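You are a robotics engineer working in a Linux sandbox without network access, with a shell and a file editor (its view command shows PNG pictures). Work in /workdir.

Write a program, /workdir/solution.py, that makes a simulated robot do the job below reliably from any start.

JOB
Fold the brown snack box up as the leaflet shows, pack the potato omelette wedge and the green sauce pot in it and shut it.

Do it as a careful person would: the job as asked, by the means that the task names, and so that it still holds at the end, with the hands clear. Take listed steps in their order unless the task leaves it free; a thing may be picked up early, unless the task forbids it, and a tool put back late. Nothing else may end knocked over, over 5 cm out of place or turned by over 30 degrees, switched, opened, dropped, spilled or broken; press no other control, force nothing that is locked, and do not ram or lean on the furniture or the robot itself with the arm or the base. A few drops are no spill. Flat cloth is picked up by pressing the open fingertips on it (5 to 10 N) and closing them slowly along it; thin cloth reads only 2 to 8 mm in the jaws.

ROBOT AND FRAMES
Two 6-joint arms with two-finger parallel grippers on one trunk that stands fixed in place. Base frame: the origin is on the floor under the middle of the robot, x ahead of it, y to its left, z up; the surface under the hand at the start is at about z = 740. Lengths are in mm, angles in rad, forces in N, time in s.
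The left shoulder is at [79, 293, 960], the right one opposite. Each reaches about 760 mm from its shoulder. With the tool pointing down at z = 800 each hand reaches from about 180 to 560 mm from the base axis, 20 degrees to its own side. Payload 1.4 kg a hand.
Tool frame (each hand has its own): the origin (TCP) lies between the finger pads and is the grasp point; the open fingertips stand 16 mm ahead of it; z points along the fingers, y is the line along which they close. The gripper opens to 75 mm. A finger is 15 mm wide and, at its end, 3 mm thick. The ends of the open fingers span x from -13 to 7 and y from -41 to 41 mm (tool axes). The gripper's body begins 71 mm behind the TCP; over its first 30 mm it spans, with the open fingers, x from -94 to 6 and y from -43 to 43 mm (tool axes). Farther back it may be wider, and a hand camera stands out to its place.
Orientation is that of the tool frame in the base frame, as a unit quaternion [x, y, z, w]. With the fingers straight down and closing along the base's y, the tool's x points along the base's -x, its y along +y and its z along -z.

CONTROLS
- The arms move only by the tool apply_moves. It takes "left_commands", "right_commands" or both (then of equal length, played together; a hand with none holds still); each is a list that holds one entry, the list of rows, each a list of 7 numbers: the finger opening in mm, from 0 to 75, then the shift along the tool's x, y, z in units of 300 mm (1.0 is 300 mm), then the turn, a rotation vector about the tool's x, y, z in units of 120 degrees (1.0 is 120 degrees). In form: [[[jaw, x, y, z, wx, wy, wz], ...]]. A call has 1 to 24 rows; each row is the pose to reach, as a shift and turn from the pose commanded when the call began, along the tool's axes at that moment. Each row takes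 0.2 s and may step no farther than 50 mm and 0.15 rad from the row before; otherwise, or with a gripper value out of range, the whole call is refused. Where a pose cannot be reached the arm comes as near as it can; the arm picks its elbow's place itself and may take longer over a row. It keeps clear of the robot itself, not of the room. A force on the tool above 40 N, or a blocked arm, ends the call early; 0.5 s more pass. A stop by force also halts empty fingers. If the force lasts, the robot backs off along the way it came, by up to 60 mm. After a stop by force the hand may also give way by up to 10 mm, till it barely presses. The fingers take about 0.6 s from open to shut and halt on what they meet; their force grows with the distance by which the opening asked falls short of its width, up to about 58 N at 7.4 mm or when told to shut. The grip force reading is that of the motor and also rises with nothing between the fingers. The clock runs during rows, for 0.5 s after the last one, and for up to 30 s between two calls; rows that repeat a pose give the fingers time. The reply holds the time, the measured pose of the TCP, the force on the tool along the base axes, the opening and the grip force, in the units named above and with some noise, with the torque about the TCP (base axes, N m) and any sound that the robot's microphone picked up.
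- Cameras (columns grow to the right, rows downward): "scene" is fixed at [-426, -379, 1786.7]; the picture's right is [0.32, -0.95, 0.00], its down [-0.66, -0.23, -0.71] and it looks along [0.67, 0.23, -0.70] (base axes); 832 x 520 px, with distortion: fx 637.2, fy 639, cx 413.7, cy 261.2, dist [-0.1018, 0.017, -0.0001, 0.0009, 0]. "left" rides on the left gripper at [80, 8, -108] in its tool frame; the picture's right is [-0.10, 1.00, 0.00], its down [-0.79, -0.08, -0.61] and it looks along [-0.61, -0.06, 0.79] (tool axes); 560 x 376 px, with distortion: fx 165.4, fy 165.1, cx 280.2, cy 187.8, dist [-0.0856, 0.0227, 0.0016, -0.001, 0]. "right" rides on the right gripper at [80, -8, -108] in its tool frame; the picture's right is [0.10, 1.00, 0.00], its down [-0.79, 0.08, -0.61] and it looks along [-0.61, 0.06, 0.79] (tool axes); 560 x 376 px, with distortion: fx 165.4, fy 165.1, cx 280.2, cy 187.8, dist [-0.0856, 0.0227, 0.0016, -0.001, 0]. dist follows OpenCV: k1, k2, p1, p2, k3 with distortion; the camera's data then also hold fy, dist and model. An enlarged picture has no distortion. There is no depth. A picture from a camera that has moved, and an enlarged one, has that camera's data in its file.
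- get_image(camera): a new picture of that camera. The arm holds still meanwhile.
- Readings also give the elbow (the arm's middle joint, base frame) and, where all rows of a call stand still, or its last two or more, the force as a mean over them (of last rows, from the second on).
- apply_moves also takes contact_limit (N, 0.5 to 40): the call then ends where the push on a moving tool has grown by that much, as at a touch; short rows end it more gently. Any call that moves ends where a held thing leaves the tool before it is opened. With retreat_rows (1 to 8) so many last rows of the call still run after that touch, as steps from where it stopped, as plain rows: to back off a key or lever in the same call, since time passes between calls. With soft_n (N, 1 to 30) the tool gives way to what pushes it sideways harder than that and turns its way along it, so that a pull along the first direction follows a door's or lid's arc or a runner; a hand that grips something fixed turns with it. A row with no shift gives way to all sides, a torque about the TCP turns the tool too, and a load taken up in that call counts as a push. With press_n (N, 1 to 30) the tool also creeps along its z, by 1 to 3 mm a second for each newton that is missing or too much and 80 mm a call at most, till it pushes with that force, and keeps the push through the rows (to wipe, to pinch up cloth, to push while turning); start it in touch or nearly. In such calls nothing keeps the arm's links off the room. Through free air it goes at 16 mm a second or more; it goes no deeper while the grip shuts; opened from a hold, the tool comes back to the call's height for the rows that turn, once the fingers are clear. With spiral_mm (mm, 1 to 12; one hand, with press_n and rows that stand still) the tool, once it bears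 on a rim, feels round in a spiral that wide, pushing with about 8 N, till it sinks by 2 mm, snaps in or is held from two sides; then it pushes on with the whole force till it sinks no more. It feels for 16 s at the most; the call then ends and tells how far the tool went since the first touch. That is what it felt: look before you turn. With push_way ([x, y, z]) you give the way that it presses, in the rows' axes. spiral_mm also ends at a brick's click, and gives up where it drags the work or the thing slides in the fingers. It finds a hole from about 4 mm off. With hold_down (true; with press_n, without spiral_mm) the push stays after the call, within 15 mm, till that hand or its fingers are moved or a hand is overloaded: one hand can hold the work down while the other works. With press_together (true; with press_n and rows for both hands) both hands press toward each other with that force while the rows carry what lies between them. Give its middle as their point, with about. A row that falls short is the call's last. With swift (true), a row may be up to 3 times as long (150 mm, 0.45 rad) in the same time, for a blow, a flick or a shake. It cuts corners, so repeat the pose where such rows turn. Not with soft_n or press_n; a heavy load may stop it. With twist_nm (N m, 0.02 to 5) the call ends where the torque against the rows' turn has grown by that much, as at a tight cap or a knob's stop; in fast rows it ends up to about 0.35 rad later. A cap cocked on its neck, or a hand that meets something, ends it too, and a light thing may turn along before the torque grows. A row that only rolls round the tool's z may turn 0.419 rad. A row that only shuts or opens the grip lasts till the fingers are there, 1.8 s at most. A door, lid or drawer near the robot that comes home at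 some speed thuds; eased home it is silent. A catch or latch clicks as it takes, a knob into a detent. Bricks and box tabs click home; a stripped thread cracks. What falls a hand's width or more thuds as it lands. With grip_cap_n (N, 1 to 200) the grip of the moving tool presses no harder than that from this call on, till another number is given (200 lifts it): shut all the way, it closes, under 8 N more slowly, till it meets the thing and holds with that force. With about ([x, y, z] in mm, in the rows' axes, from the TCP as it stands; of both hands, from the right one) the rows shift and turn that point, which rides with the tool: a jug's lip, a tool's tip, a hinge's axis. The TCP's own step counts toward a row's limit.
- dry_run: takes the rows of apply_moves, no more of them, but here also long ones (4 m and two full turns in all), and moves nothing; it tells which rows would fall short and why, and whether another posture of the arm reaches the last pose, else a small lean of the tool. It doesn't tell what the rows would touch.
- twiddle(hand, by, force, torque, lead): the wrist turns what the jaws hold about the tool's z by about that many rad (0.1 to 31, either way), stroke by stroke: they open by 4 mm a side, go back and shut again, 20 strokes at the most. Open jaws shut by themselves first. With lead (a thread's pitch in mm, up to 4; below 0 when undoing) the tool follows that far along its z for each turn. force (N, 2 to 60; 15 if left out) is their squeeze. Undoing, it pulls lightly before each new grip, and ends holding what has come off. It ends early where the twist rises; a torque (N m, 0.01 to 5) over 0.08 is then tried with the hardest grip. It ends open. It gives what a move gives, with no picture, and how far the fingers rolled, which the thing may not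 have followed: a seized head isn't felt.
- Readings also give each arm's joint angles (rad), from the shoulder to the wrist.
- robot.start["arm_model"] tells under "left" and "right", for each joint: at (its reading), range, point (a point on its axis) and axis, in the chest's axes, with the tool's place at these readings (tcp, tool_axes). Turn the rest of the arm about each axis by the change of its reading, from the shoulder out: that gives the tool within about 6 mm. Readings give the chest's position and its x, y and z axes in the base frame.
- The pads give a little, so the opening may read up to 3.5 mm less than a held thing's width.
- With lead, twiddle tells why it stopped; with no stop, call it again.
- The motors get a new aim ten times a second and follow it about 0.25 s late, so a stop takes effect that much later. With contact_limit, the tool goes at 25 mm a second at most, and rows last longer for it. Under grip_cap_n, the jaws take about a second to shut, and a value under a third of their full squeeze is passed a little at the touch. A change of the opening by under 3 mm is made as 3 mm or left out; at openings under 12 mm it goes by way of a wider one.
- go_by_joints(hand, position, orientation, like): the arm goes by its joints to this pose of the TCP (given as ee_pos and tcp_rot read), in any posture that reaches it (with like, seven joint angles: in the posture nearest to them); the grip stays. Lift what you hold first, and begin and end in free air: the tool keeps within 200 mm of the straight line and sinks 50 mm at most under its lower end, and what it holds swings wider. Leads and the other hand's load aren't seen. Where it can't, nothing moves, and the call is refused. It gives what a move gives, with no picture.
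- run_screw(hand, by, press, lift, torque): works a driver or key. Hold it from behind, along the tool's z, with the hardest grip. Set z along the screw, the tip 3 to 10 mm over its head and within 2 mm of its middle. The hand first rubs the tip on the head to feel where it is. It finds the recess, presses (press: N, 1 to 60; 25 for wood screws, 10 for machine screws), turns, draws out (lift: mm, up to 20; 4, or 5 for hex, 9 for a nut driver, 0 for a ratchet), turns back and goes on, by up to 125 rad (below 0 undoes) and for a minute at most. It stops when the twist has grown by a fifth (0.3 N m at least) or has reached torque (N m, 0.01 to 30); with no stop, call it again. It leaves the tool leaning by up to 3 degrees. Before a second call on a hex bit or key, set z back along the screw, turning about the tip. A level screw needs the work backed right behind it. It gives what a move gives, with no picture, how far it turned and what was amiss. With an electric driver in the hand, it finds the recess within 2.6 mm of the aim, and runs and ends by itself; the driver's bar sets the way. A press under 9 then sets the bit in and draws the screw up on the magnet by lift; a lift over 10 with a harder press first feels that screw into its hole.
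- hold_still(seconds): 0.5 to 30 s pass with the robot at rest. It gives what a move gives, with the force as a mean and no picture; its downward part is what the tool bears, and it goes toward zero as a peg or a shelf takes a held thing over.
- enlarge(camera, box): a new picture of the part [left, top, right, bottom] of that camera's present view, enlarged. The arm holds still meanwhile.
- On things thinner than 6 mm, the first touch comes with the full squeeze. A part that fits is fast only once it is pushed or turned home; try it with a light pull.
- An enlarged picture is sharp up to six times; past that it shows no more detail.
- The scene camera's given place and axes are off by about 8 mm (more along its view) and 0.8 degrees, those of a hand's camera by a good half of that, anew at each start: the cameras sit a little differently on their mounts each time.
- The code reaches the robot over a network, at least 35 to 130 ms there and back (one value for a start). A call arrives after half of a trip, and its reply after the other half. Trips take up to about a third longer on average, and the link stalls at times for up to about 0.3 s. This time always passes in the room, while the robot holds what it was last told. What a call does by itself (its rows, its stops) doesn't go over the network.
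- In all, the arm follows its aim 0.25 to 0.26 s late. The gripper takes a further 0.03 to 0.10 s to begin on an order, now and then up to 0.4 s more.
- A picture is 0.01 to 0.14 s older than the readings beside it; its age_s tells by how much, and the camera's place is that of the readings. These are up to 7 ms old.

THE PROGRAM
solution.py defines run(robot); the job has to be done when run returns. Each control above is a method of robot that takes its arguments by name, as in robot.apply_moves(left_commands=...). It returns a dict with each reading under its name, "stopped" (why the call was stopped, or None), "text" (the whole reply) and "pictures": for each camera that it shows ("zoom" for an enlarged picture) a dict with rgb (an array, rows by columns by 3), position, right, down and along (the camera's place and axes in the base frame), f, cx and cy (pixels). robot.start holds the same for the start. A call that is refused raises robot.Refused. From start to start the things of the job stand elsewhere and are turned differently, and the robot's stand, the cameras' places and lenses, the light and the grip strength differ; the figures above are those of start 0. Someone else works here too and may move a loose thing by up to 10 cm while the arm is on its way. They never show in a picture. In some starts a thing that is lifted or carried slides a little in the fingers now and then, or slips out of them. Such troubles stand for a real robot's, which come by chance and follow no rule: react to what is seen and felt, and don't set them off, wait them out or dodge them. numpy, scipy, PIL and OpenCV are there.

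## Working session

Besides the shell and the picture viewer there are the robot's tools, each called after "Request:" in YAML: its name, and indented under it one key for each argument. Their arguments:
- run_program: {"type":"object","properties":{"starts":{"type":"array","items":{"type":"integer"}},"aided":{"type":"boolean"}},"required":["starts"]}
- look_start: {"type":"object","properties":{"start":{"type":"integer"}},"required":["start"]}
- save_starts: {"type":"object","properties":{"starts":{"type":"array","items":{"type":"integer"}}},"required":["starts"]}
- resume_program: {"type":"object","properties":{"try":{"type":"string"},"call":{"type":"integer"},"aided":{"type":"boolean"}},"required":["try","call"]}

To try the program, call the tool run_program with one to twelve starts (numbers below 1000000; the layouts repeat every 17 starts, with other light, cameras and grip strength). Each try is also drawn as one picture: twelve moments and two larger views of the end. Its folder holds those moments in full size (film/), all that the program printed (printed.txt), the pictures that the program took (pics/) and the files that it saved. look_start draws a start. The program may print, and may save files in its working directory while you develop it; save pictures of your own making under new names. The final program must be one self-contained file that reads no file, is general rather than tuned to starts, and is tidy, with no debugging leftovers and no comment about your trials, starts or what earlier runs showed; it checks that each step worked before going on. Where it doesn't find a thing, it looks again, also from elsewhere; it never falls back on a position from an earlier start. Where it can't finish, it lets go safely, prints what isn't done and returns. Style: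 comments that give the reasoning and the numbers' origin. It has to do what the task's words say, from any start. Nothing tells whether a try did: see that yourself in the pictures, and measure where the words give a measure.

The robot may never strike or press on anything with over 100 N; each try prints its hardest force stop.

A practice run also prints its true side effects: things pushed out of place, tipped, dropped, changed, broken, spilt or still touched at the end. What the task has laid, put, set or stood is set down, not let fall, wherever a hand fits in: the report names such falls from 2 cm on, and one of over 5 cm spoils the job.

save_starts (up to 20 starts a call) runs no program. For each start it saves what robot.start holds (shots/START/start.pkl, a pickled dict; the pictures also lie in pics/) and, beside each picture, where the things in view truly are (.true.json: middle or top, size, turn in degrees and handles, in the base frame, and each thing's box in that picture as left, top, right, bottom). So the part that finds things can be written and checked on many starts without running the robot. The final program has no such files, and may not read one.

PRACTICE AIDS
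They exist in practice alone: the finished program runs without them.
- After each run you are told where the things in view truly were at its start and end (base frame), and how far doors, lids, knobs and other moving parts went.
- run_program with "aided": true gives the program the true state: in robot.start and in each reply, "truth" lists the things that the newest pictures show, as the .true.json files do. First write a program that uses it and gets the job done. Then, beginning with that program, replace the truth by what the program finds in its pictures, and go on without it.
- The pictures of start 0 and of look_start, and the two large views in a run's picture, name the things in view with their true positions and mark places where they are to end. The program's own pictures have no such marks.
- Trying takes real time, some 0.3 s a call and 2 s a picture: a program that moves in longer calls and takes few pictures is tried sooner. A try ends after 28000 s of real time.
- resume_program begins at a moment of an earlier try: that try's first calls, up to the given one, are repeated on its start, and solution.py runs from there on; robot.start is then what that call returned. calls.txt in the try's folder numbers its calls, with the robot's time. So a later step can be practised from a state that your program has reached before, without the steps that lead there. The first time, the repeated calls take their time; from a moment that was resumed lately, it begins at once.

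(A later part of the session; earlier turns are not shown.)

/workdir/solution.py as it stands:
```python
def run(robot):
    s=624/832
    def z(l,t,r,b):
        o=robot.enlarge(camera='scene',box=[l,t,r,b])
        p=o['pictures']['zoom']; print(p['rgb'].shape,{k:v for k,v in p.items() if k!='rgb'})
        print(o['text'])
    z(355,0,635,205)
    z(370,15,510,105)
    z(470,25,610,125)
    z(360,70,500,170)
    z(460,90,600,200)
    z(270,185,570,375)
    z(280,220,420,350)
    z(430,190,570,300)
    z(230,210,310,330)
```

View /workdir/runs/002_start16/pics/001_zoom.png

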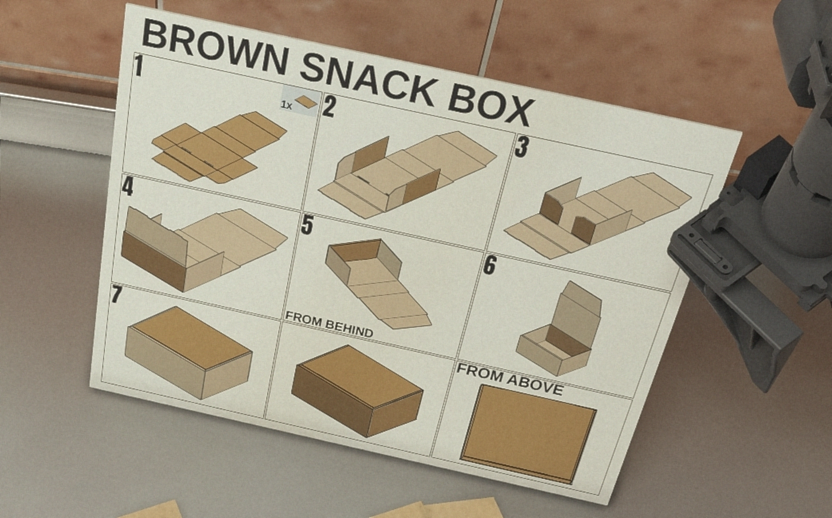

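View /workdir/runs/002_start16/pics/002_zoom.png

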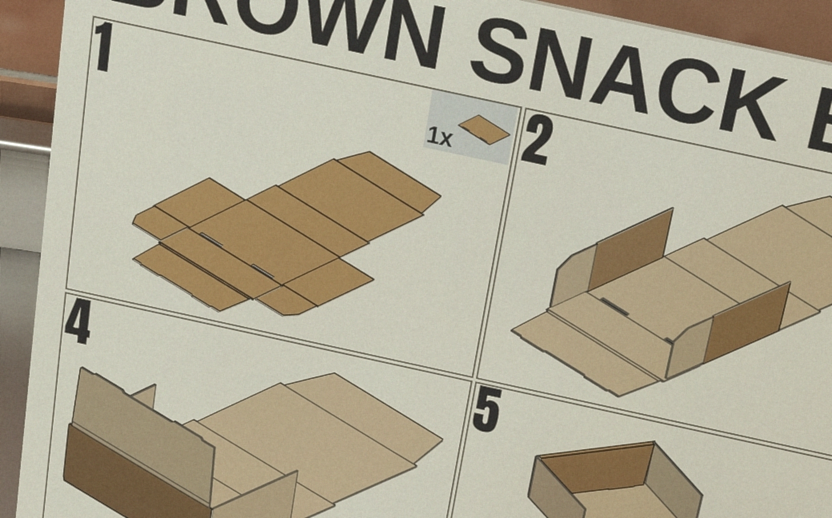

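View /workdir/runs/002_start16/pics/003_zoom.png

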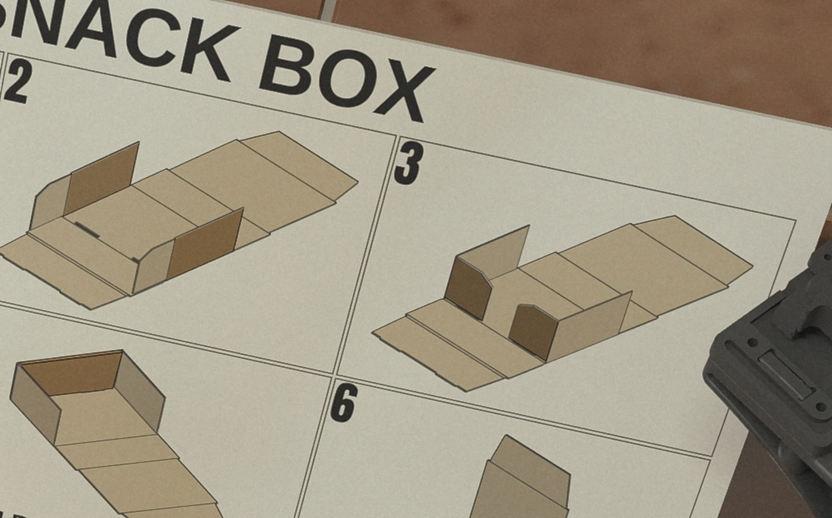

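View /workdir/runs/002_start16/pics/004_zoom.png

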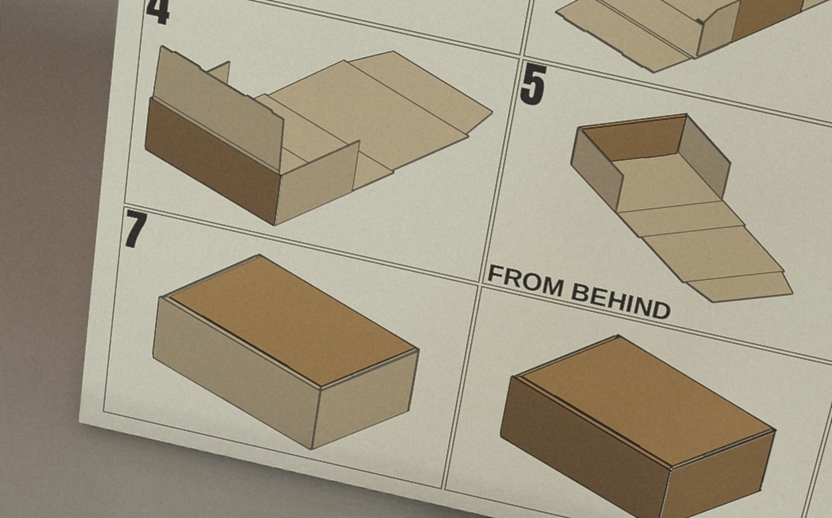

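View /workdir/runs/002_start16/pics/006_zoom.png

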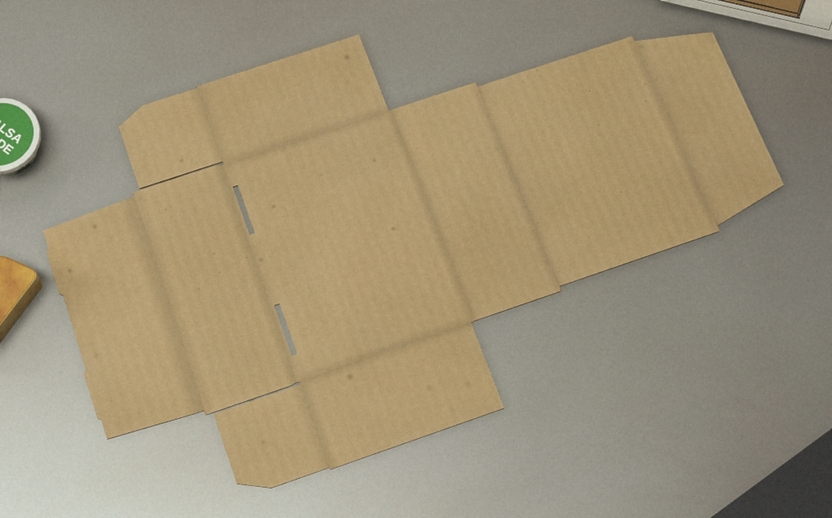

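View /workdir/runs/002_start16/pics/007_zoom.png

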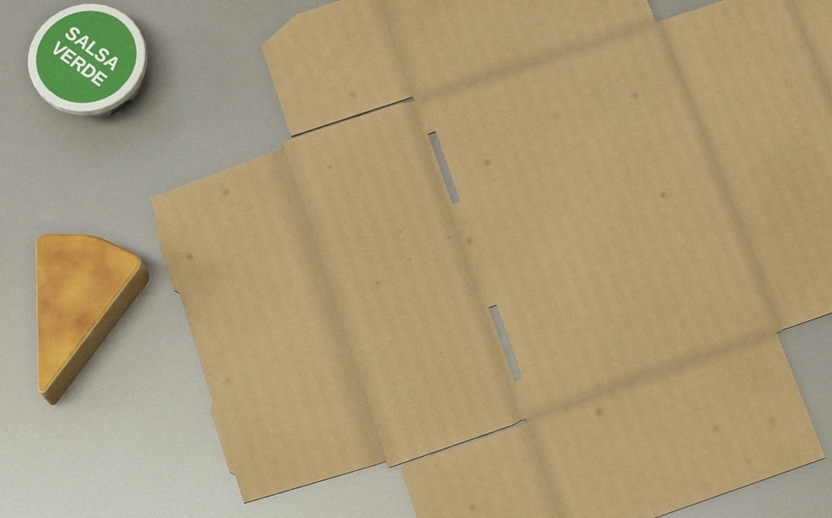

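View /workdir/runs/002_start16/film.png

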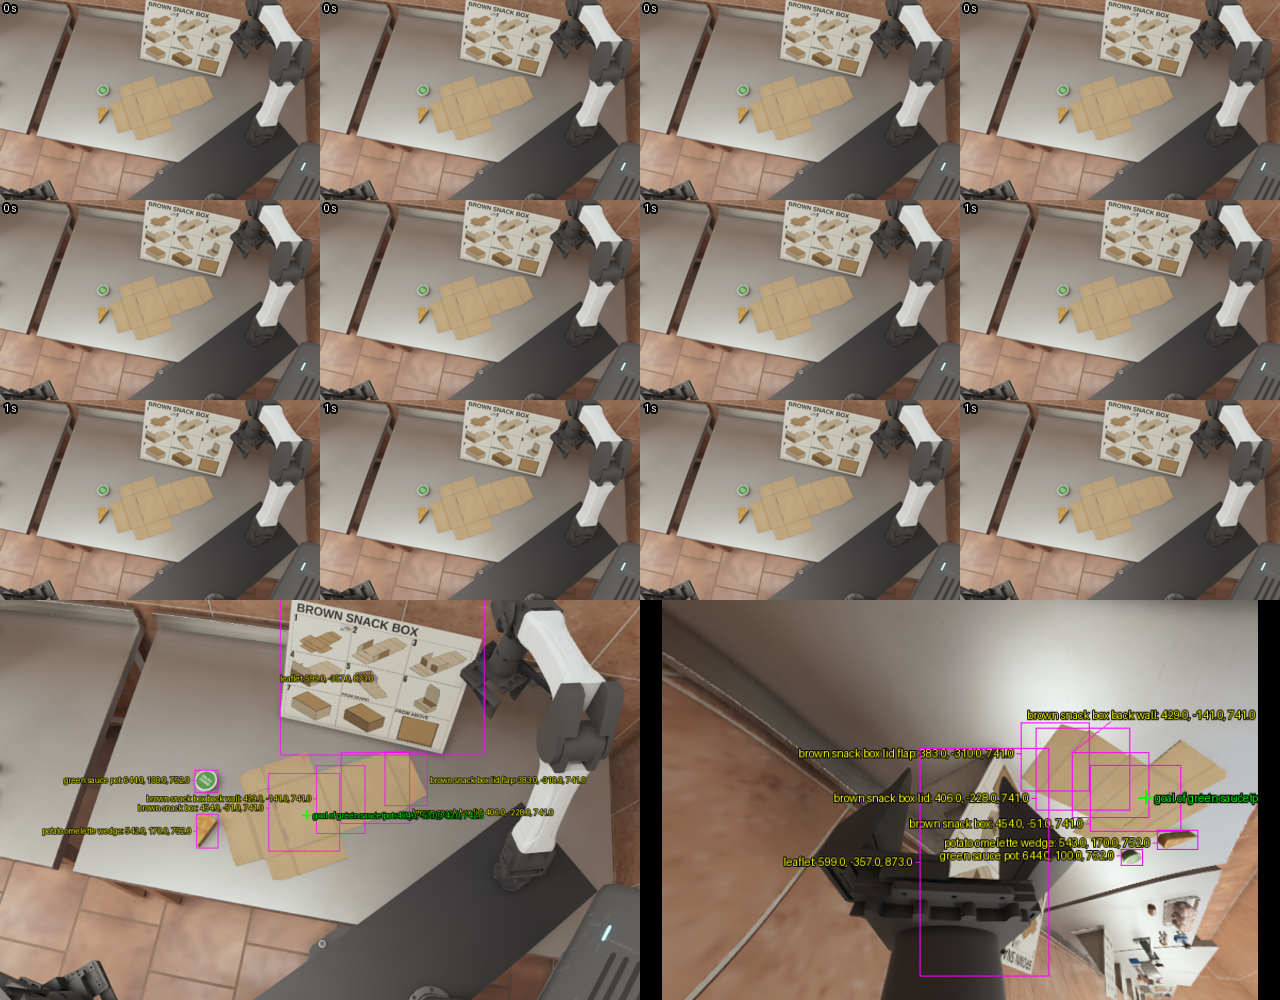

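```bash
mkdir -p /workdir/dev && cd /workdir/dev && cat > base.py <<'E'
import time, math, pickle
import numpy as np
import cv2
from scipy.spatial.transform import Rotation as Rot
np.set_printoptions(precision=1, suppress=True, linewidth=200)

def unit(v):
    v=np.asarray(v,float); return v/np.linalg.norm(v)
def pose(p,R):
    T=np.eye(4); T[:3,:3]=R; T[:3,3]=p; return T
def inv(T):
    return pose(-T[:3,:3].T@T[:3,3],T[:3,:3].T)
def rv(v): return Rot.from_rotvec(v).as_matrix()
def logR(R): return Rot.from_matrix(R).as_rotvec()
def axes(z,x):
    z=unit(z); x=np.asarray(x,float); x=unit(x-z*(x@z)); return np.c_[x,np.cross(z,x),z]
def between(A,B,t):
    return pose(A[:3,3]+(B[:3,3]-A[:3,3])*t, A[:3,:3]@rv(logR(A[:3,:3].T@B[:3,:3])*t))
def fk(m,q):
    R=np.eye(3); t=np.zeros(3); P=[];A=[]
    for i in range(7):
        a=np.array(m['axis'][i]); p=np.array(m['point'][i])
        P.append(R@p+t); A.append(R@a)
        if np.linalg.norm(a)<.5: continue
        Ri=rv(unit(a)*(q[i]-m['at'][i]))
        t=R@(p-Ri@p)+t; R=R@Ri
    U,_,V=np.linalg.svd(np.array(m['tool_axes']).T)
    return pose(R@np.array(m['tcp'])+t+[0,0,960],R@U@V),np.array(P)+[0,0,960],np.array(A)

class Rig:
    def __init__(s,robot):
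        s.r=robot; s.o=robot.start; s.log=[]
        s.cmd={h:s.meas(h) for h in('left','right')}
        s.jaw={h:s.o[h+'_opening'] for h in('left','right')}
    def meas(s,h):
        return pose(s.o[h+'_ee_pos'],Rot.from_quat(s.o[h+'_tcp_rot']).as_matrix())
    def play(s,paths,step=25,turn=.12,hold=0,jaw=None,**kw):
        """paths: hand -> list of commanded poses"""
        n=len(next(iter(paths.values())))
        rows={h:[] for h in paths}; last={h:s.cmd[h] for h in paths}
        for i in range(n):
            k=1
            for h in paths:
                d=inv(last[h])@paths[h][i]
                k=max(k,math.ceil(np.linalg.norm(d[:3,3])/step),math.ceil(np.linalg.norm(logR(d[:3,:3]))/turn))
            for h in paths:
                rows[h]+=[between(last[h],paths[h][i],(j+1)/k) for j in range(k)]; last[h]=paths[h][i]
        for h in paths: rows[h]+=[rows[h][-1]]*hold
        if jaw: s.jaw.update(jaw)
        N=len(next(iter(rows.values())))
        for a in range(0,N,24):
            args={}
            for h in paths:
                L=[]
                for T in rows[h][a:a+24]:
                    d=inv(s.cmd[h])@T
                    L.append([float(s.jaw[h]),*map(float,d[:3,3]/300),*map(float,logR(d[:3,:3])/(2*np.pi/3))])
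                args[h+'_commands']=[L]
            s.o=s.r.apply_moves(**args,**kw)
            for h in paths: s.cmd[h]=rows[h][a:a+24][-1]
            s.log.append(dict(cmd=dict(s.cmd),o={k:v for k,v in s.o.items() if k!='pictures'},kw=kw))
            if s.o['stopped']:
                print('STOP',s.o['stopped'])
                for h in paths: s.cmd[h]=s.meas(h)
                return False
        return True
    def show(s,h,tag=''):
        M=s.meas(h);C=s.cmd[h]
        print(tag,h,'t',s.o['time'],'pos',M[:3,3],'m-c',M[:3,3]-C[:3,3],'rot',np.degrees(logR(M[:3,:3]@C[:3,:3].T)),'F',s.o[h+'_ft_force'],'jaw',s.o[h+'_opening'])
DOWN=axes([0,0,-1],[-1,0,0])
E
cat > e1.py <<'E'
def run(robot):
    g=Rig(robot)
    print(robot.start['truth'] if 'truth' in robot.start else None)
    g.play({'right':[g.cmd['right']]},hold=2); g.show('right','still')
    print(g.o['text']); print(g.o.keys(), g.o['pictures'].keys())
    g.play({'right':[pose([330,-200,950],DOWN)],'left':[pose([330,200,950],DOWN)]},hold=2); g.show('right');g.show('left')
    for d in [(0,0,-50),(0,0,-50),(0,0,5),(0,0,5),(0,0,5),(0,0,5),(0,0,-5),(0,0,-5),(0,0,-5),(0,0,-5),(50,0,0),(5,0,0),(-5,0,0),(-5,0,0),(-5,0,0),(-5,0,0),(0,50,0),(0,5,0),(0,-5,0),(0,-5,0),(0,-5,0),(0,-5,0)]:
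        T=g.cmd['right'].copy(); T[:3,3]+=d
        g.play({'right':[T]}); g.show('right',str(d))
    for c in('left','right','scene'): robot.get_image(camera=c)
    # look at the right gripper from the left camera
    g.play({'right':[pose([380,-60,900],DOWN)]},hold=2)
    g.play({'left':[pose([380,120,900],axes([0,-1,-.6],[0,0,1]))]},hold=2); g.show('left'); print(g.o['left_joint angles'])
    for c in('left','right','scene'): robot.get_image(camera=c)
    robot.enlarge(camera='left',box=[180,100,380,260])
    robot.enlarge(camera='right',box=[130,130,430,340])
    g.play({'right':[g.cmd['right']],'left':[g.cmd['left']]},hold=4,jaw={'left':75,'right':0}); g.show('right')
    robot.enlarge(camera='left',box=[180,100,380,260])
    robot.enlarge(camera='right',box=[130,130,430,340])
    pickle.dump(g.log,open('log.pkl','wb'))
E
cat base.py e1.py > ../solution.py
```

```text
(no output)
```

Request:
run_program:
  starts: [16]
  aided: true

```text
start 16: the program ran to its end; ended at 31 s after 37 calls; force stops 0; side effects: none; picture: runs/003_start16/film.png
truly, at the start (base frame, mm): brown snack box middle [454.0, -51.0, 741.0], turned 165.0 degrees; potato omelette wedge middle [543.0, 170.0, 752.0], turned -49.0 degrees; brown snack box inside top [454.0, -53.0, 742.0], turned 165.0 degrees; green sauce pot middle [644.0, 100.0, 752.0], turned -161.0 degrees; brown snack box lid flap middle [383.0, -310.0, 741.0], turned to 0.0 degrees (shut 90.0, open 0.0); leaflet middle [599.0, -357.0, 873.0], turned -139.0 degrees; brown snack box lid middle [406.0, -228.0, 741.0], turned to -0.0 degrees (shut 90.0, open 0.0); brown snack box back wall middle [429.0, -141.0, 741.0], turned to -0.0 degrees (shut 90.0, open 0.0)
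truly, at the end (base frame, mm): brown snack box middle [454.0, -51.0, 741.0], turned 165.0 degrees; potato omelette wedge middle [543.0, 170.0, 752.0], turned -49.0 degrees; brown snack box inside top [454.0, -53.0, 742.0], turned 165.0 degrees; green sauce pot middle [644.0, 100.0, 752.0], turned -161.0 degrees; brown snack box right ear middle [370.0, 64.0, 741.0], turned to -0.0 degrees (shut 90.0, open 0.0); brown snack box right side wall middle [346.0, -22.0, 741.0], turned to -0.0 degrees (shut 90.0, open 0.0); brown snack box back wall middle [429.0, -141.0, 741.0], turned to -0.0 degrees (shut 90.0, open 0.0); brown snack box inner wall middle [496.0, 102.0, 741.0], turned to -0.0 degrees (shut 90.0, open 0.0); brown snack box wall top middle [488.0, 71.0, 741.0], turned to -0.0 degrees (shut 90.0, open 0.0); brown snack box front wall middle [479.0, 38.0, 741.0], turned to -0.0 degrees (shut 90.0, open 0.0); brown snack box lid middle [406.0, -228.0, 741.0], turned to -0.0 degrees (shut 90.0, open 0.0); brown snack box left side wall middle [562.0, -81.0, 741.0], turned to -0.0 degrees (shut 90.0, open 0.0); brown snack box left ear middle [585.0, 5.0, 741.0], turned to -0.0 degrees (shut 90.0, open 0.0); brown snack box lid flap middle [383.0, -310.0, 741.0], turned to 0.0 degrees (shut 90.0, open 0.0); leaflet middle [599.0, -357.0, 873.0], turned -139.0 degrees
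truly, parts that move: brown snack box lid flap turns from 90 (shut) to 0 (open) degrees: 0 at the start, 0 to 0 on the way, 0 at the end; brown snack box lid turns from 90 (shut) to 0 (open) degrees: -0 at the start, -0 to -0 on the way, -0 at the end; brown snack box back wall turns from 90 (shut) to 0 (open) degrees: -0 at the start, -0 to -0 on the way, -0 at the end; brown snack box right ear turns from 90 (shut) to 0 (open) degrees: -0 at the start, -0 to -0 on the way, -0 at the end; brown snack box right side wall turns from 90 (shut) to 0 (open) degrees: -0 at the start, -0 to -0 on the way, -0 at the end; brown snack box inner wall turns from 90 (shut) to 0 (open) degrees: -0 at the start, -0 to -0 on the way, -0 at the end; brown snack box wall top turns from 90 (shut) to 0 (open) degrees: -0 at the start, -0 to -0 on the way, -0 at the end; brown snack box front wall turns from 90 (shut) to 0 (open) degrees: -0 at the start, -0 to -0 on the way, -0 at the end
 m-c [-2.8 -0.4 -3.7] rot [-0.   0.6  0.1] F [-1.8, -1.1, -1.3] jaw 74.9
(0, 0, 5) right t 8.9 pos [ 327.1 -200.7  860. ] m-c [-2.9 -0.7 -5. ] rot [-0.1  0.9  0.1] F [-1.1, -0.7, -3.4] jaw 74.9
(0, 0, 5) right t 9.7 pos [ 327.7 -200.3  865.2] m-c [-2.3 -0.3 -4.8] rot [-0.   0.7  0.1] F [-0.1, -0.5, -2.5] jaw 74.9
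(0, 0, -5) right t 10.4 pos [ 329.3 -199.6  864.7] m-c [-0.7  0.4 -0.3] rot [0.1 0.2 0.1] F [1.8, 0.1, -0.3] jaw 74.9
(0, 0, -5) right t 11.2 pos [ 331.2 -199.1  862.5] m-c [1.2 0.9 2.5] rot [ 0.3 -0.3  0.1] F [1.0, -0.1, 0.8] jaw 74.9
(0, 0, -5) right t 11.9 pos [ 331.7 -199.2  859.6] m-c [1.7 0.8 4.6] rot [ 0.3 -0.7  0.1] F [2.4, 0.3, 2.2] jaw 74.9
(0, 0, -5) right t 12.7 pos [ 331.4 -198.8  854.8] m-c [1.4 1.2 4.8] rot [ 0.3 -0.6  0.1] F [-2.1, -1.9, 2.1] jaw 74.9
(50, 0, 0) right t 13.7 pos [ 378.2 -198.5  850.6] m-c [-1.8  1.5  0.6] rot [ 0.3 -0.6 -0. ] F [-7.0, -1.7, -0.8] jaw 74.9
(5, 0, 0) right t 14.4 pos [ 383.4 -198.5  850.3] m-c [-1.6  1.5  0.3] rot [ 0.3 -0.5 -0.1] F [-5.4, -0.1, -0.3] jaw 74.9
(-5, 0, 0) right t 15.2 pos [ 381.6 -198.1  849.5] m-c [ 1.6  1.9 -0.5] rot [ 0.2 -0.3 -0. ] F [2.6, 1.9, 0.3] jaw 74.9
(-5, 0, 0) right t 15.9 pos [ 374.  -199.9  846.2] m-c [-1.   0.1 -3.8] rot [-0.1  0.7  0.1] F [4.9, 0.9, 0.3] jaw 74.9
(-5, 0, 0) right t 16.7 pos [ 368.7 -200.6  847. ] m-c [-1.3 -0.6 -3. ] rot [-0.   0.6  0.1] F [5.5, 1.4, 0.4] jaw 74.9
(-5, 0, 0) right t 17.4 pos [ 364.4 -200.9  847.4] m-c [-0.6 -0.9 -2.6] rot [-0.   0.5  0.1] F [7.4, 0.6, -1.0] jaw 74.9
(0, 50, 0) right t 18.6 pos [ 363.3 -151.6  851.6] m-c [-1.7 -1.6  1.6] rot [ 0.5 -0.3  0.1] F [-7.2, -4.4, -0.3] jaw 74.9
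(0, 5, 0) right t 19.4 pos [ 363.8 -145.7  851.5] m-c [-1.2 -0.7  1.5] rot [ 0.5 -0.5  0.2] F [-3.1, -2.8, -1.2] jaw 74.9
(0, -5, 0) right t 20.1 pos [ 364.6 -147.   851.4] m-c [-0.4  3.   1.4] rot [ 0.5 -0.3 -0. ] F [0.2, 0.4, 0.1] jaw 74.9
(0, -5, 0) right t 20.9 pos [ 366.2 -151.1  851.1] m-c [1.2 3.9 1.1] rot [ 0.5 -0.3 -0. ] F [1.5, 2.2, -0.4] jaw 74.9
(0, -5, 0) right t 21.6 pos [ 365.4 -156.9  849.6] m-c [ 0.4  3.1 -0.4] rot [ 0.2 -0.  -0. ] F [3.7, 1.7, 1.4] jaw 74.9
(0, -5, 0) right t 22.4 pos [ 364.6 -162.2  848.3] m-c [-0.4  2.8 -1.7] rot [ 0.1  0.5 -0. ] F [5.5, 2.4, 0.1] jaw 74.9
 left t 28.6 pos [380.1 120.8 896.4] m-c [ 0.1  0.8 -3.6] rot [ 0.7  0.2 -0.4] F [4.2, 1.8, -1.5] jaw 74.9
[0.045, 0.461, 0.0, 2.126, 0.499, 0.553, 1.642]
 right t 30.9 pos [376.9 -61.3 900.4] m-c [-3.1 -1.3  0.4] rot [ 0.3 -0.1  0.3] F [-2.8, -2.8, -1.0] jaw 0.0
```

```bash
cd /workdir/runs/003_start16; ls . pics; head -c 9000 printed.txt | tail -c 5500
```

```text
.:
calls.txt
film
film.png
log.pkl
pics
printed.txt
solution.py

pics:
000_left.json
000_left.png
000_right.json
000_right.png
000_scene.json
000_scene.png
029_left.json
029_left.png
030_right.json
030_right.png
031_scene.json
031_scene.png
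035_left.json
035_left.png
036_right.json
036_right.png
037_scene.json
037_scene.png
038_zoom.json
038_zoom.png
039_zoom.json
039_zoom.png
041_zoom.json
041_zoom.png
042_zoom.json
042_zoom.png
ide', 'top': [454.0, -53.0, 742.0], 'size': [136.0, 91.0], 'yaw': 165.0}, {'name': 'green sauce pot', 'centre': [644.0, 100.0, 752.0], 'size': [54.0, 54.0, 25.0], 'yaw': -161.0, 'tilt': 0, 'foot_top_z': [740.0, 765.0]}, {'name': 'brown snack box lid flap', 'centre': [383.0, -310.0, 741.0], 'handles': [[378.0, -329.0, 741.0]], 'moves': 'turns', 'axis': [-0.96, 0.27, 0.0], 'pivot': [390.0, -284.0, 741.0], 'now': 0.0, 'shut_open': [90.0, 0.0]}, {'name': 'leaflet', 'centre': [599.0, -357.0, 873.0], 'size': [420.0, 193.0, 265.0], 'yaw': -139.0, 'tilt': 0, 'foot_top_z': [740.0, 1005.0]}, {'name': 'brown snack box lid', 'centre': [406.0, -228.0, 741.0], 'moves': 'turns', 'axis': [-0.96, 0.27, 0.0], 'pivot': [421.0, -171.0, 741.0], 'now': -0.0, 'shut_open': [90.0, 0.0]}, {'name': 'brown snack box back wall', 'centre': [429.0, -141.0, 741.0], 'moves': 'turns', 'axis': [-0.96, 0.27, 0.0], 'pivot': [438.0, -111.0, 741.0], 'now': -0.0, 'shut_open': [90.0, 0.0]}]
still right t 1.2 pos [ 345.  -503.9  951.9] m-c [0.1 0.1 0. ] rot [0. 0. 0.] F [0.6, 0.6, 0.6] jaw 74.9
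time: 1.2
left_ee_pos: [250.7, 477.7, 999.0]
left_tcp_rot: [-0.003, 1.0, 0.006, 0.0]
left_ft_force: [-0.3, -0.6, 1.0]
left_mean force: [0.22, -0.06, 0.09]
left_moment: [0.02, -0.01, -0.02]
left_opening: 74.9
left_gripper_force: 0.0
left_joint angles: [-0.642, 0.08, 0.0, 1.667, 1.388, 1.581, -0.639]
left_elbow: [93.0, 324.9, 1223.1]
right_ee_pos: [345.0, -503.9, 951.9]
right_tcp_rot: [0.002, 1.0, -0.009, 0.002]
right_ft_force: [0.6, 0.6, 0.6]
right_mean force: [-0.12, 0.28, 0.13]
right_moment: [0.0, -0.01, 0.01]
right_opening: 74.9
right_gripper_force: 0.1
right_joint angles: [-0.55, 0.438, 0.0, 1.4, 1.292, 1.585, -0.548]
right_elbow: [172.1, -368.7, 1198.8]
right joints allow a turn about the tool's z of: [2.618, -1.396]
chest position: [-0.0, -0.0, 959.9]
chest axes: [[1.0, 0.0, 0.0], [0.0, 1.0, 0.0], [0.0, 0.0, 1.0]]
dict_keys(['stopped', 'text', 'time', 'left_ee_pos', 'left_tcp_rot', 'left_ft_force', 'left_mean force', 'left_moment', 'left_opening', 'left_gripper_force', 'left_joint angles', 'left_elbow', 'right_ee_pos', 'right_tcp_rot', 'right_ft_force', 'right_mean force', 'right_moment', 'right_opening', 'right_gripper_force', 'right_joint angles', 'right_elbow', "right joints allow a turn about the tool's z of", 'chest position', 'chest axes', 'truth', 'pictures']) dict_keys([])
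 right t 4.7 pos [ 330.1 -204.6  951.2] m-c [ 0.1 -4.6  1.2] rot [ 0.2 -0.1  0.3] F [-4.9, -1.7, -1.4] jaw 74.9
 left t 4.7 pos [327.  201.9 950.1] m-c [-3.   1.9  0.1] rot [-0.1  0.5 -0.2] F [-5.1, 2.6, -1.3] jaw 74.9
(0, 0, -50) right t 5.7 pos [ 332.3 -200.1  905.9] m-c [ 2.3 -0.1  5.9] rot [ 0.5 -0.7  0.1] F [0.1, -0.4, 2.3] jaw 74.9
(0, 0, -50) right t 6.7 pos [ 332.7 -198.3  855. ] m-c [2.7 1.7 5. ] rot [ 0.3 -0.8  0.1] F [2.5, 0.3, 1.5] jaw 74.9
(0, 0, 5) right t 7.4 pos [ 331.2 -199.2  855.3] m-c [1.2 0.8 0.3] rot [ 0.3 -0.3  0.1] F [-0.5, -1.4, -0.8] jaw 74.9
(0, 0, 5) right t 8.2 pos [ 327.2 -200.4  856.3] m-c [-2.8 -0.4 -3.7] rot [-0.   0.6  0.1] F [-1.8, -1.1, -1.3] jaw 74.9
(0, 0, 5) right t 8.9 pos [ 327.1 -200.7  860. ] m-c [-2.9 -0.7 -5. ] rot [-0.1  0.9  0.1] F [-1.1, -0.7, -3.4] jaw 74.9
(0, 0, 5) right t 9.7 pos [ 327.7 -200.3  865.2] m-c [-2.3 -0.3 -4.8] rot [-0.   0.7  0.1] F [-0.1, -0.5, -2.5] jaw 74.9
(0, 0, -5) right t 10.4 pos [ 329.3 -199.6  864.7] m-c [-0.7  0.4 -0.3] rot [0.1 0.2 0.1] F [1.8, 0.1, -0.3] jaw 74.9
(0, 0, -5) right t 11.2 pos [ 331.2 -199.1  862.5] m-c [1.2 0.9 2.5] rot [ 0.3 -0.3  0.1] F [1.0, -0.1, 0.8] jaw 74.9
(0, 0, -5) right t 11.9 pos [ 331.7 -199.2  859.6] m-c [1.7 0.8 4.6] rot [ 0.3 -0.7  0.1] F [2.4, 0.3, 2.2] jaw 74.9
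(0, 0, -5) right t 12.7 pos [ 331.4 -198.8  854.8] m-c [1.4 1.2 4.8] rot [ 0.3 -0.6  0.1] F [-2.1, -1.9, 2.1] jaw 74.9
(50, 0, 0) right t 13.7 pos [ 378.2 -198.5  850.6] m-c [-1.8  1.5  0.6] rot [ 0.3 -0.6 -0. ] F [-7.0, -1.7, -0.8] jaw 74.9
(5, 0, 0) right t 14.4 pos [ 383.4 -198.5  850.3] m-c [-1.6  1.5  0.3] rot [ 0.3 -0.5 -0.1] F [-5.4, -0.1, -0.3] jaw 74.9
(-5, 0, 0) right t 15.2 pos [ 381.6 -198.1  849.5] m-c [ 1.6  1.9 -0.5] rot [ 0.2 -0.3 -0. ] F [2.6, 1.9, 0.3] jaw 74.9
(-5, 0, 0) right t 15.9 pos [ 374.  -199.9  846.2] m-c [-1.   0.1 -3.8] rot [-0.1  0.7  0.1] F [4.9, 0.9, 0.3] jaw 74.9
(-5, 0, 0) right t 16.7 pos [ 368.7 -200.6  847. ] m-c [-1.3 -0.6 -3. ] rot [-0.   0.6  0.1] F [5.5, 1.4, 0.4] jaw 74.9
(-5, 0, 0) right t 17.4 pos [ 364.4 -200.9  847.4] m-c [-0.6 -0.9 -2.6] rot [-0.   0.5  0.1] F [7.4, 0.6, -1.0] jaw 74.9
(0, 50, 0) right t 18.6 pos [ 363.3 -151.6  851.6] m-c [-1.7 -1.6  1.6] rot [ 0.5 -0.3  0.1] F [-7.2, -4.4, -0.3] jaw 74.9
(0, 5, 0) right t 19.4 pos [ 363.8 -145.7  851.5] m-c [-1.2 -0.7  1.5] rot [ 0.5 -0.5  0.2] F [-3.1, -2.8, -1.2] jaw 74.9
(0, -5, 0) right t 20.1 pos [ 364.6 -147.   851.4] m-c [-0.4  3.   1.4] rot [ 0.5 -0.3 -0. ] F [0.2, 0.4, 0.1] jaw 74.9
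(0, -5, 0) right t 20.9 pos [ 366.2 -151.1  851.1] m-c [1.2 3.9 1.1] rot [ 0.5 -0.3 -0. ] F [1.5, 2.2, -0.4] jaw 74.9
(0, -5, 0) right t 21.6 pos [ 365.4 -156.9  849.6] m-c [ 0.4  3.1 -0.4] rot [ 0.2 -0.  -0. ] F [3.7, 1.7, 1.4] jaw 74.9
(0, -5, 0) right t 22.4 pos [ 364.6 -162.2  848.3] m-c [-0.4  2.8 -1.7] rot [ 0.1  0.5 -0. ] F [5.5, 2.4, 0.1] jaw 74.9
 left t 28.6 pos [380.1 120.8 896.4] m-c [ 0.1  0.8 -3.6] rot [ 0.7  0.2 -0.4] F [4.2, 1.8, -1.5] jaw 74.9
[0.045, 0.461, 0.0, 2.126, 0.499, 0.553, 1.642]
 right t 30.9 pos [376.9 -61.3 900.4] m-c [-3.1 -1.3  0.4] rot [ 0.3 -0.1  0.3] F [-2.8, -2.8, -1.0] jaw 0.0
```

View /workdir/runs/003_start16/film.png

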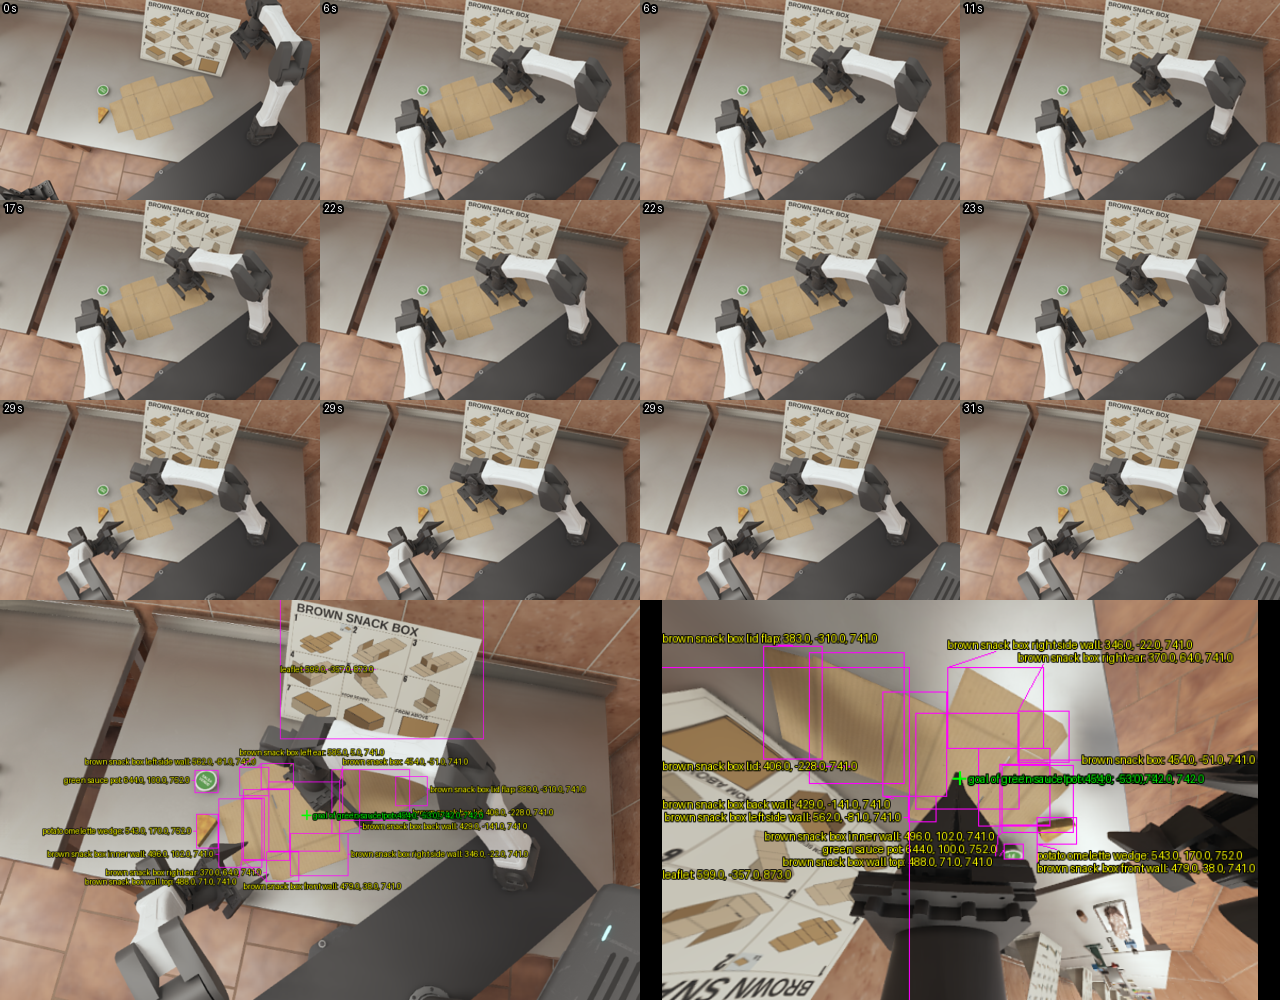

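```bash
cd /workdir/dev; cat > mont.py <<'E'
import sys, numpy as np, cv2
# usage: mont.py out cols width files...
out,cols,w=sys.argv[1],int(sys.argv[2]),int(sys.argv[3])
ims=[cv2.imread(f) for f in sys.argv[4:]]
ims=[cv2.resize(i,(w,int(i.shape[0]*w/i.shape[1])),interpolation=cv2.INTER_AREA) for i in ims]
h=max(i.shape[0] for i in ims)
ims=[np.pad(i,((0,h-i.shape[0]),(0,0),(0,0))) for i in ims]
for i,f in zip(ims,sys.argv[4:]): cv2.putText(i,f.split('/')[-1][:-4],(4,14),0,.45,(0,255,255),1)
while len(ims)%cols: ims.append(ims[0]*0)
cv2.imwrite(out,np.vstack([np.hstack(ims[r:r+cols]) for r in range(0,len(ims),cols)]))
E
cd ../runs/003_start16/pics; python3 /workdir/dev/mont.py /workdir/pics/m.png 2 700 038_zoom.png 041_zoom.png 039_zoom.png 042_zoom.png 035_left.png 036_right.png
```

```text
(no output)
```

View /workdir/pics/m.png

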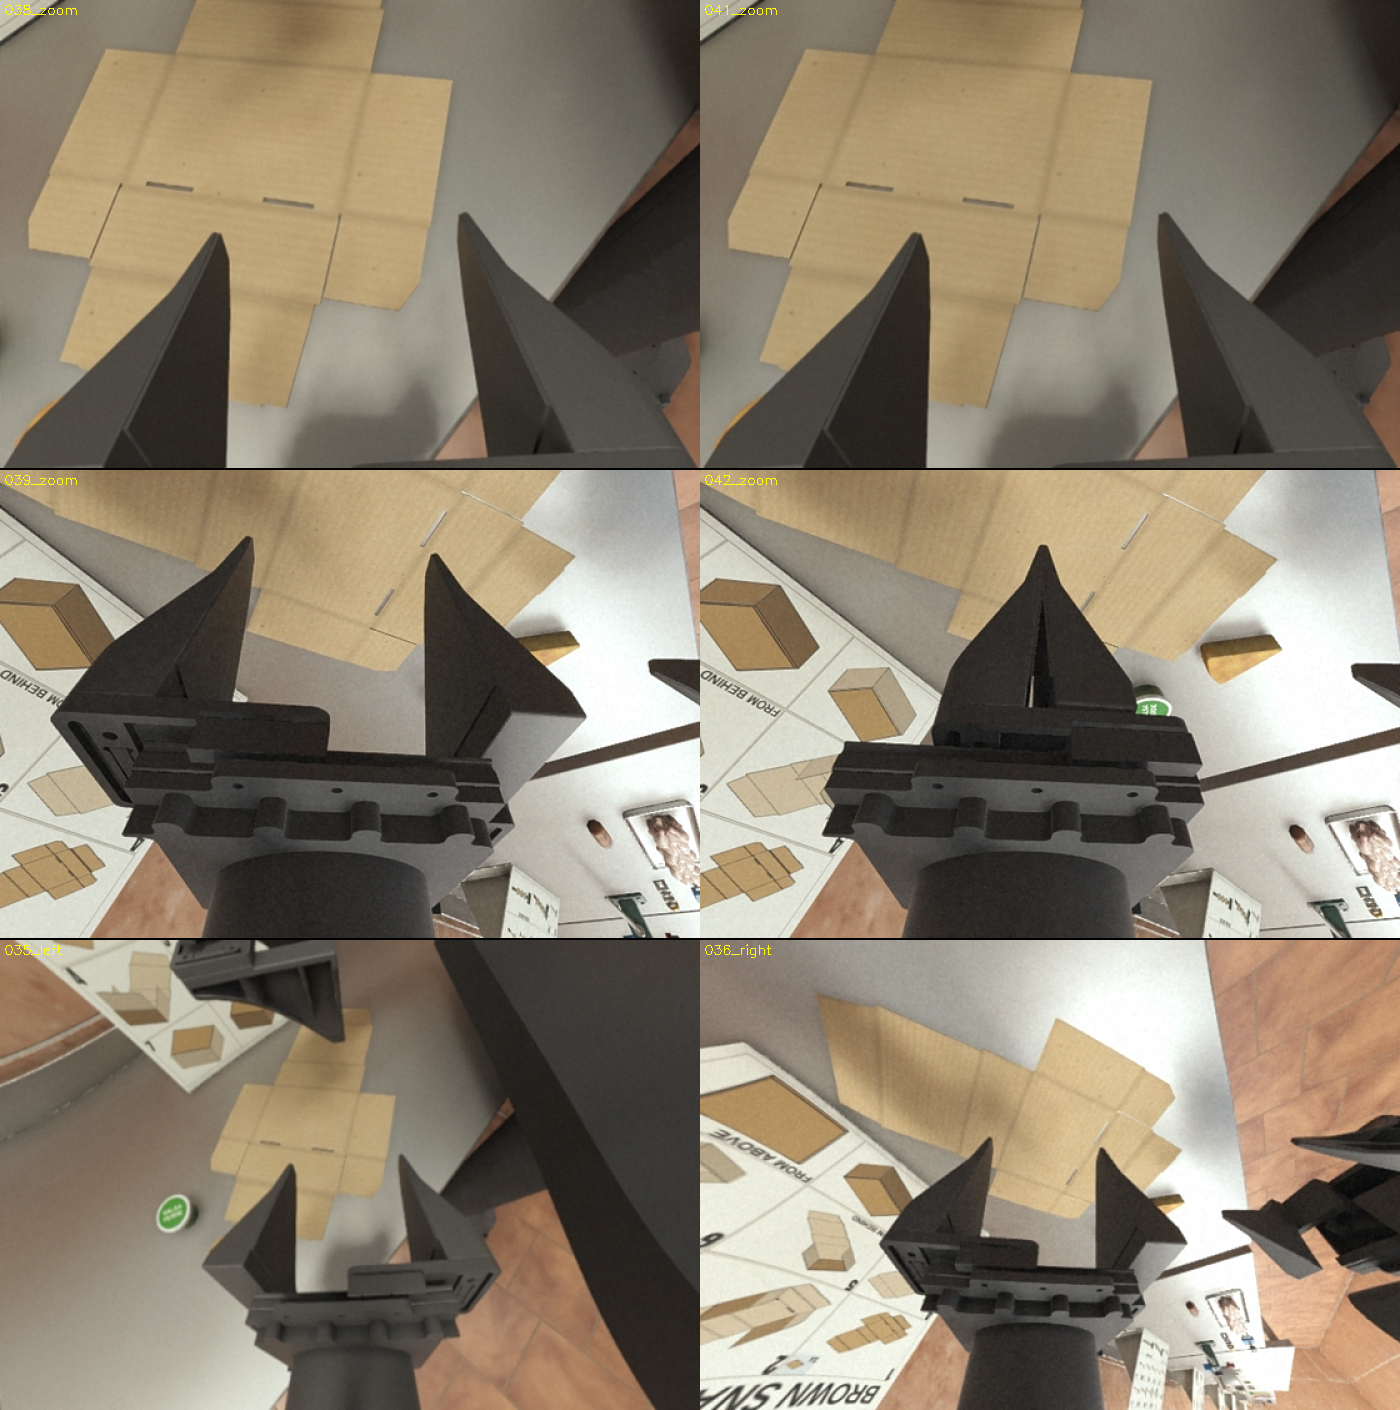

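```bash
cd /workdir/dev; cat > topv.py <<'E'
import pickle, numpy as np, cv2
def proj(p,X):
    R=np.array([p['right'],p['down'],p['along']]); c=(X-p['position'])@R.T
    x=c[...,0]/c[...,2]; y=c[...,1]/c[...,2]
    if 'dist' in p:
        k1,k2,p1,p2,k3=p['dist']; r=x*x+y*y; d=1+k1*r+k2*r*r+k3*r**3
        x,y=x*d+2*p1*x*y+p2*(r+2*x*x), y*d+p1*(r+2*y*y)+2*p2*x*y
    return np.stack([p['f']*x+p['cx'],p.get('fy',p['f'])*y+p['cy']],-1)
ims=[]
S=3.5
for i in range(17):
    s=pickle.load(open(f'../shots/{i}/start.pkl','rb')); p=s['pictures']['scene']
    xs=np.arange(950,-50,-S); ys=np.arange(450,-650,-S)
    X=np.stack([*np.meshgrid(xs,ys,indexing='ij'),np.full((len(xs),len(ys)),740.)],-1)
    uv=proj(p,X).astype(np.float32)
    im=cv2.remap(p['rgb'],uv[...,0],uv[...,1],cv2.INTER_LINEAR)
    f=lambda x,y:(int((450-y)/S),int((950-x)/S))
    for x in range(0,900,200): cv2.line(im,f(x,450),f(x,-650),(0,0,255),1)
    for y in range(-600,450,200): cv2.line(im,f(950,y),f(-50,y),(0,0,255) if y else (255,0,0),1)
    cv2.putText(im,str(i),(5,30),0,1,(255,255,0),2)
    ims.append(im)
ims.append(ims[0]*0)
cv2.imwrite('../pics/m.png',np.vstack([np.hstack(ims[r:r+6]) for r in range(0,18,6)])[...,::-1])
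E
python3 topv.py
```

```text
(no output)
```

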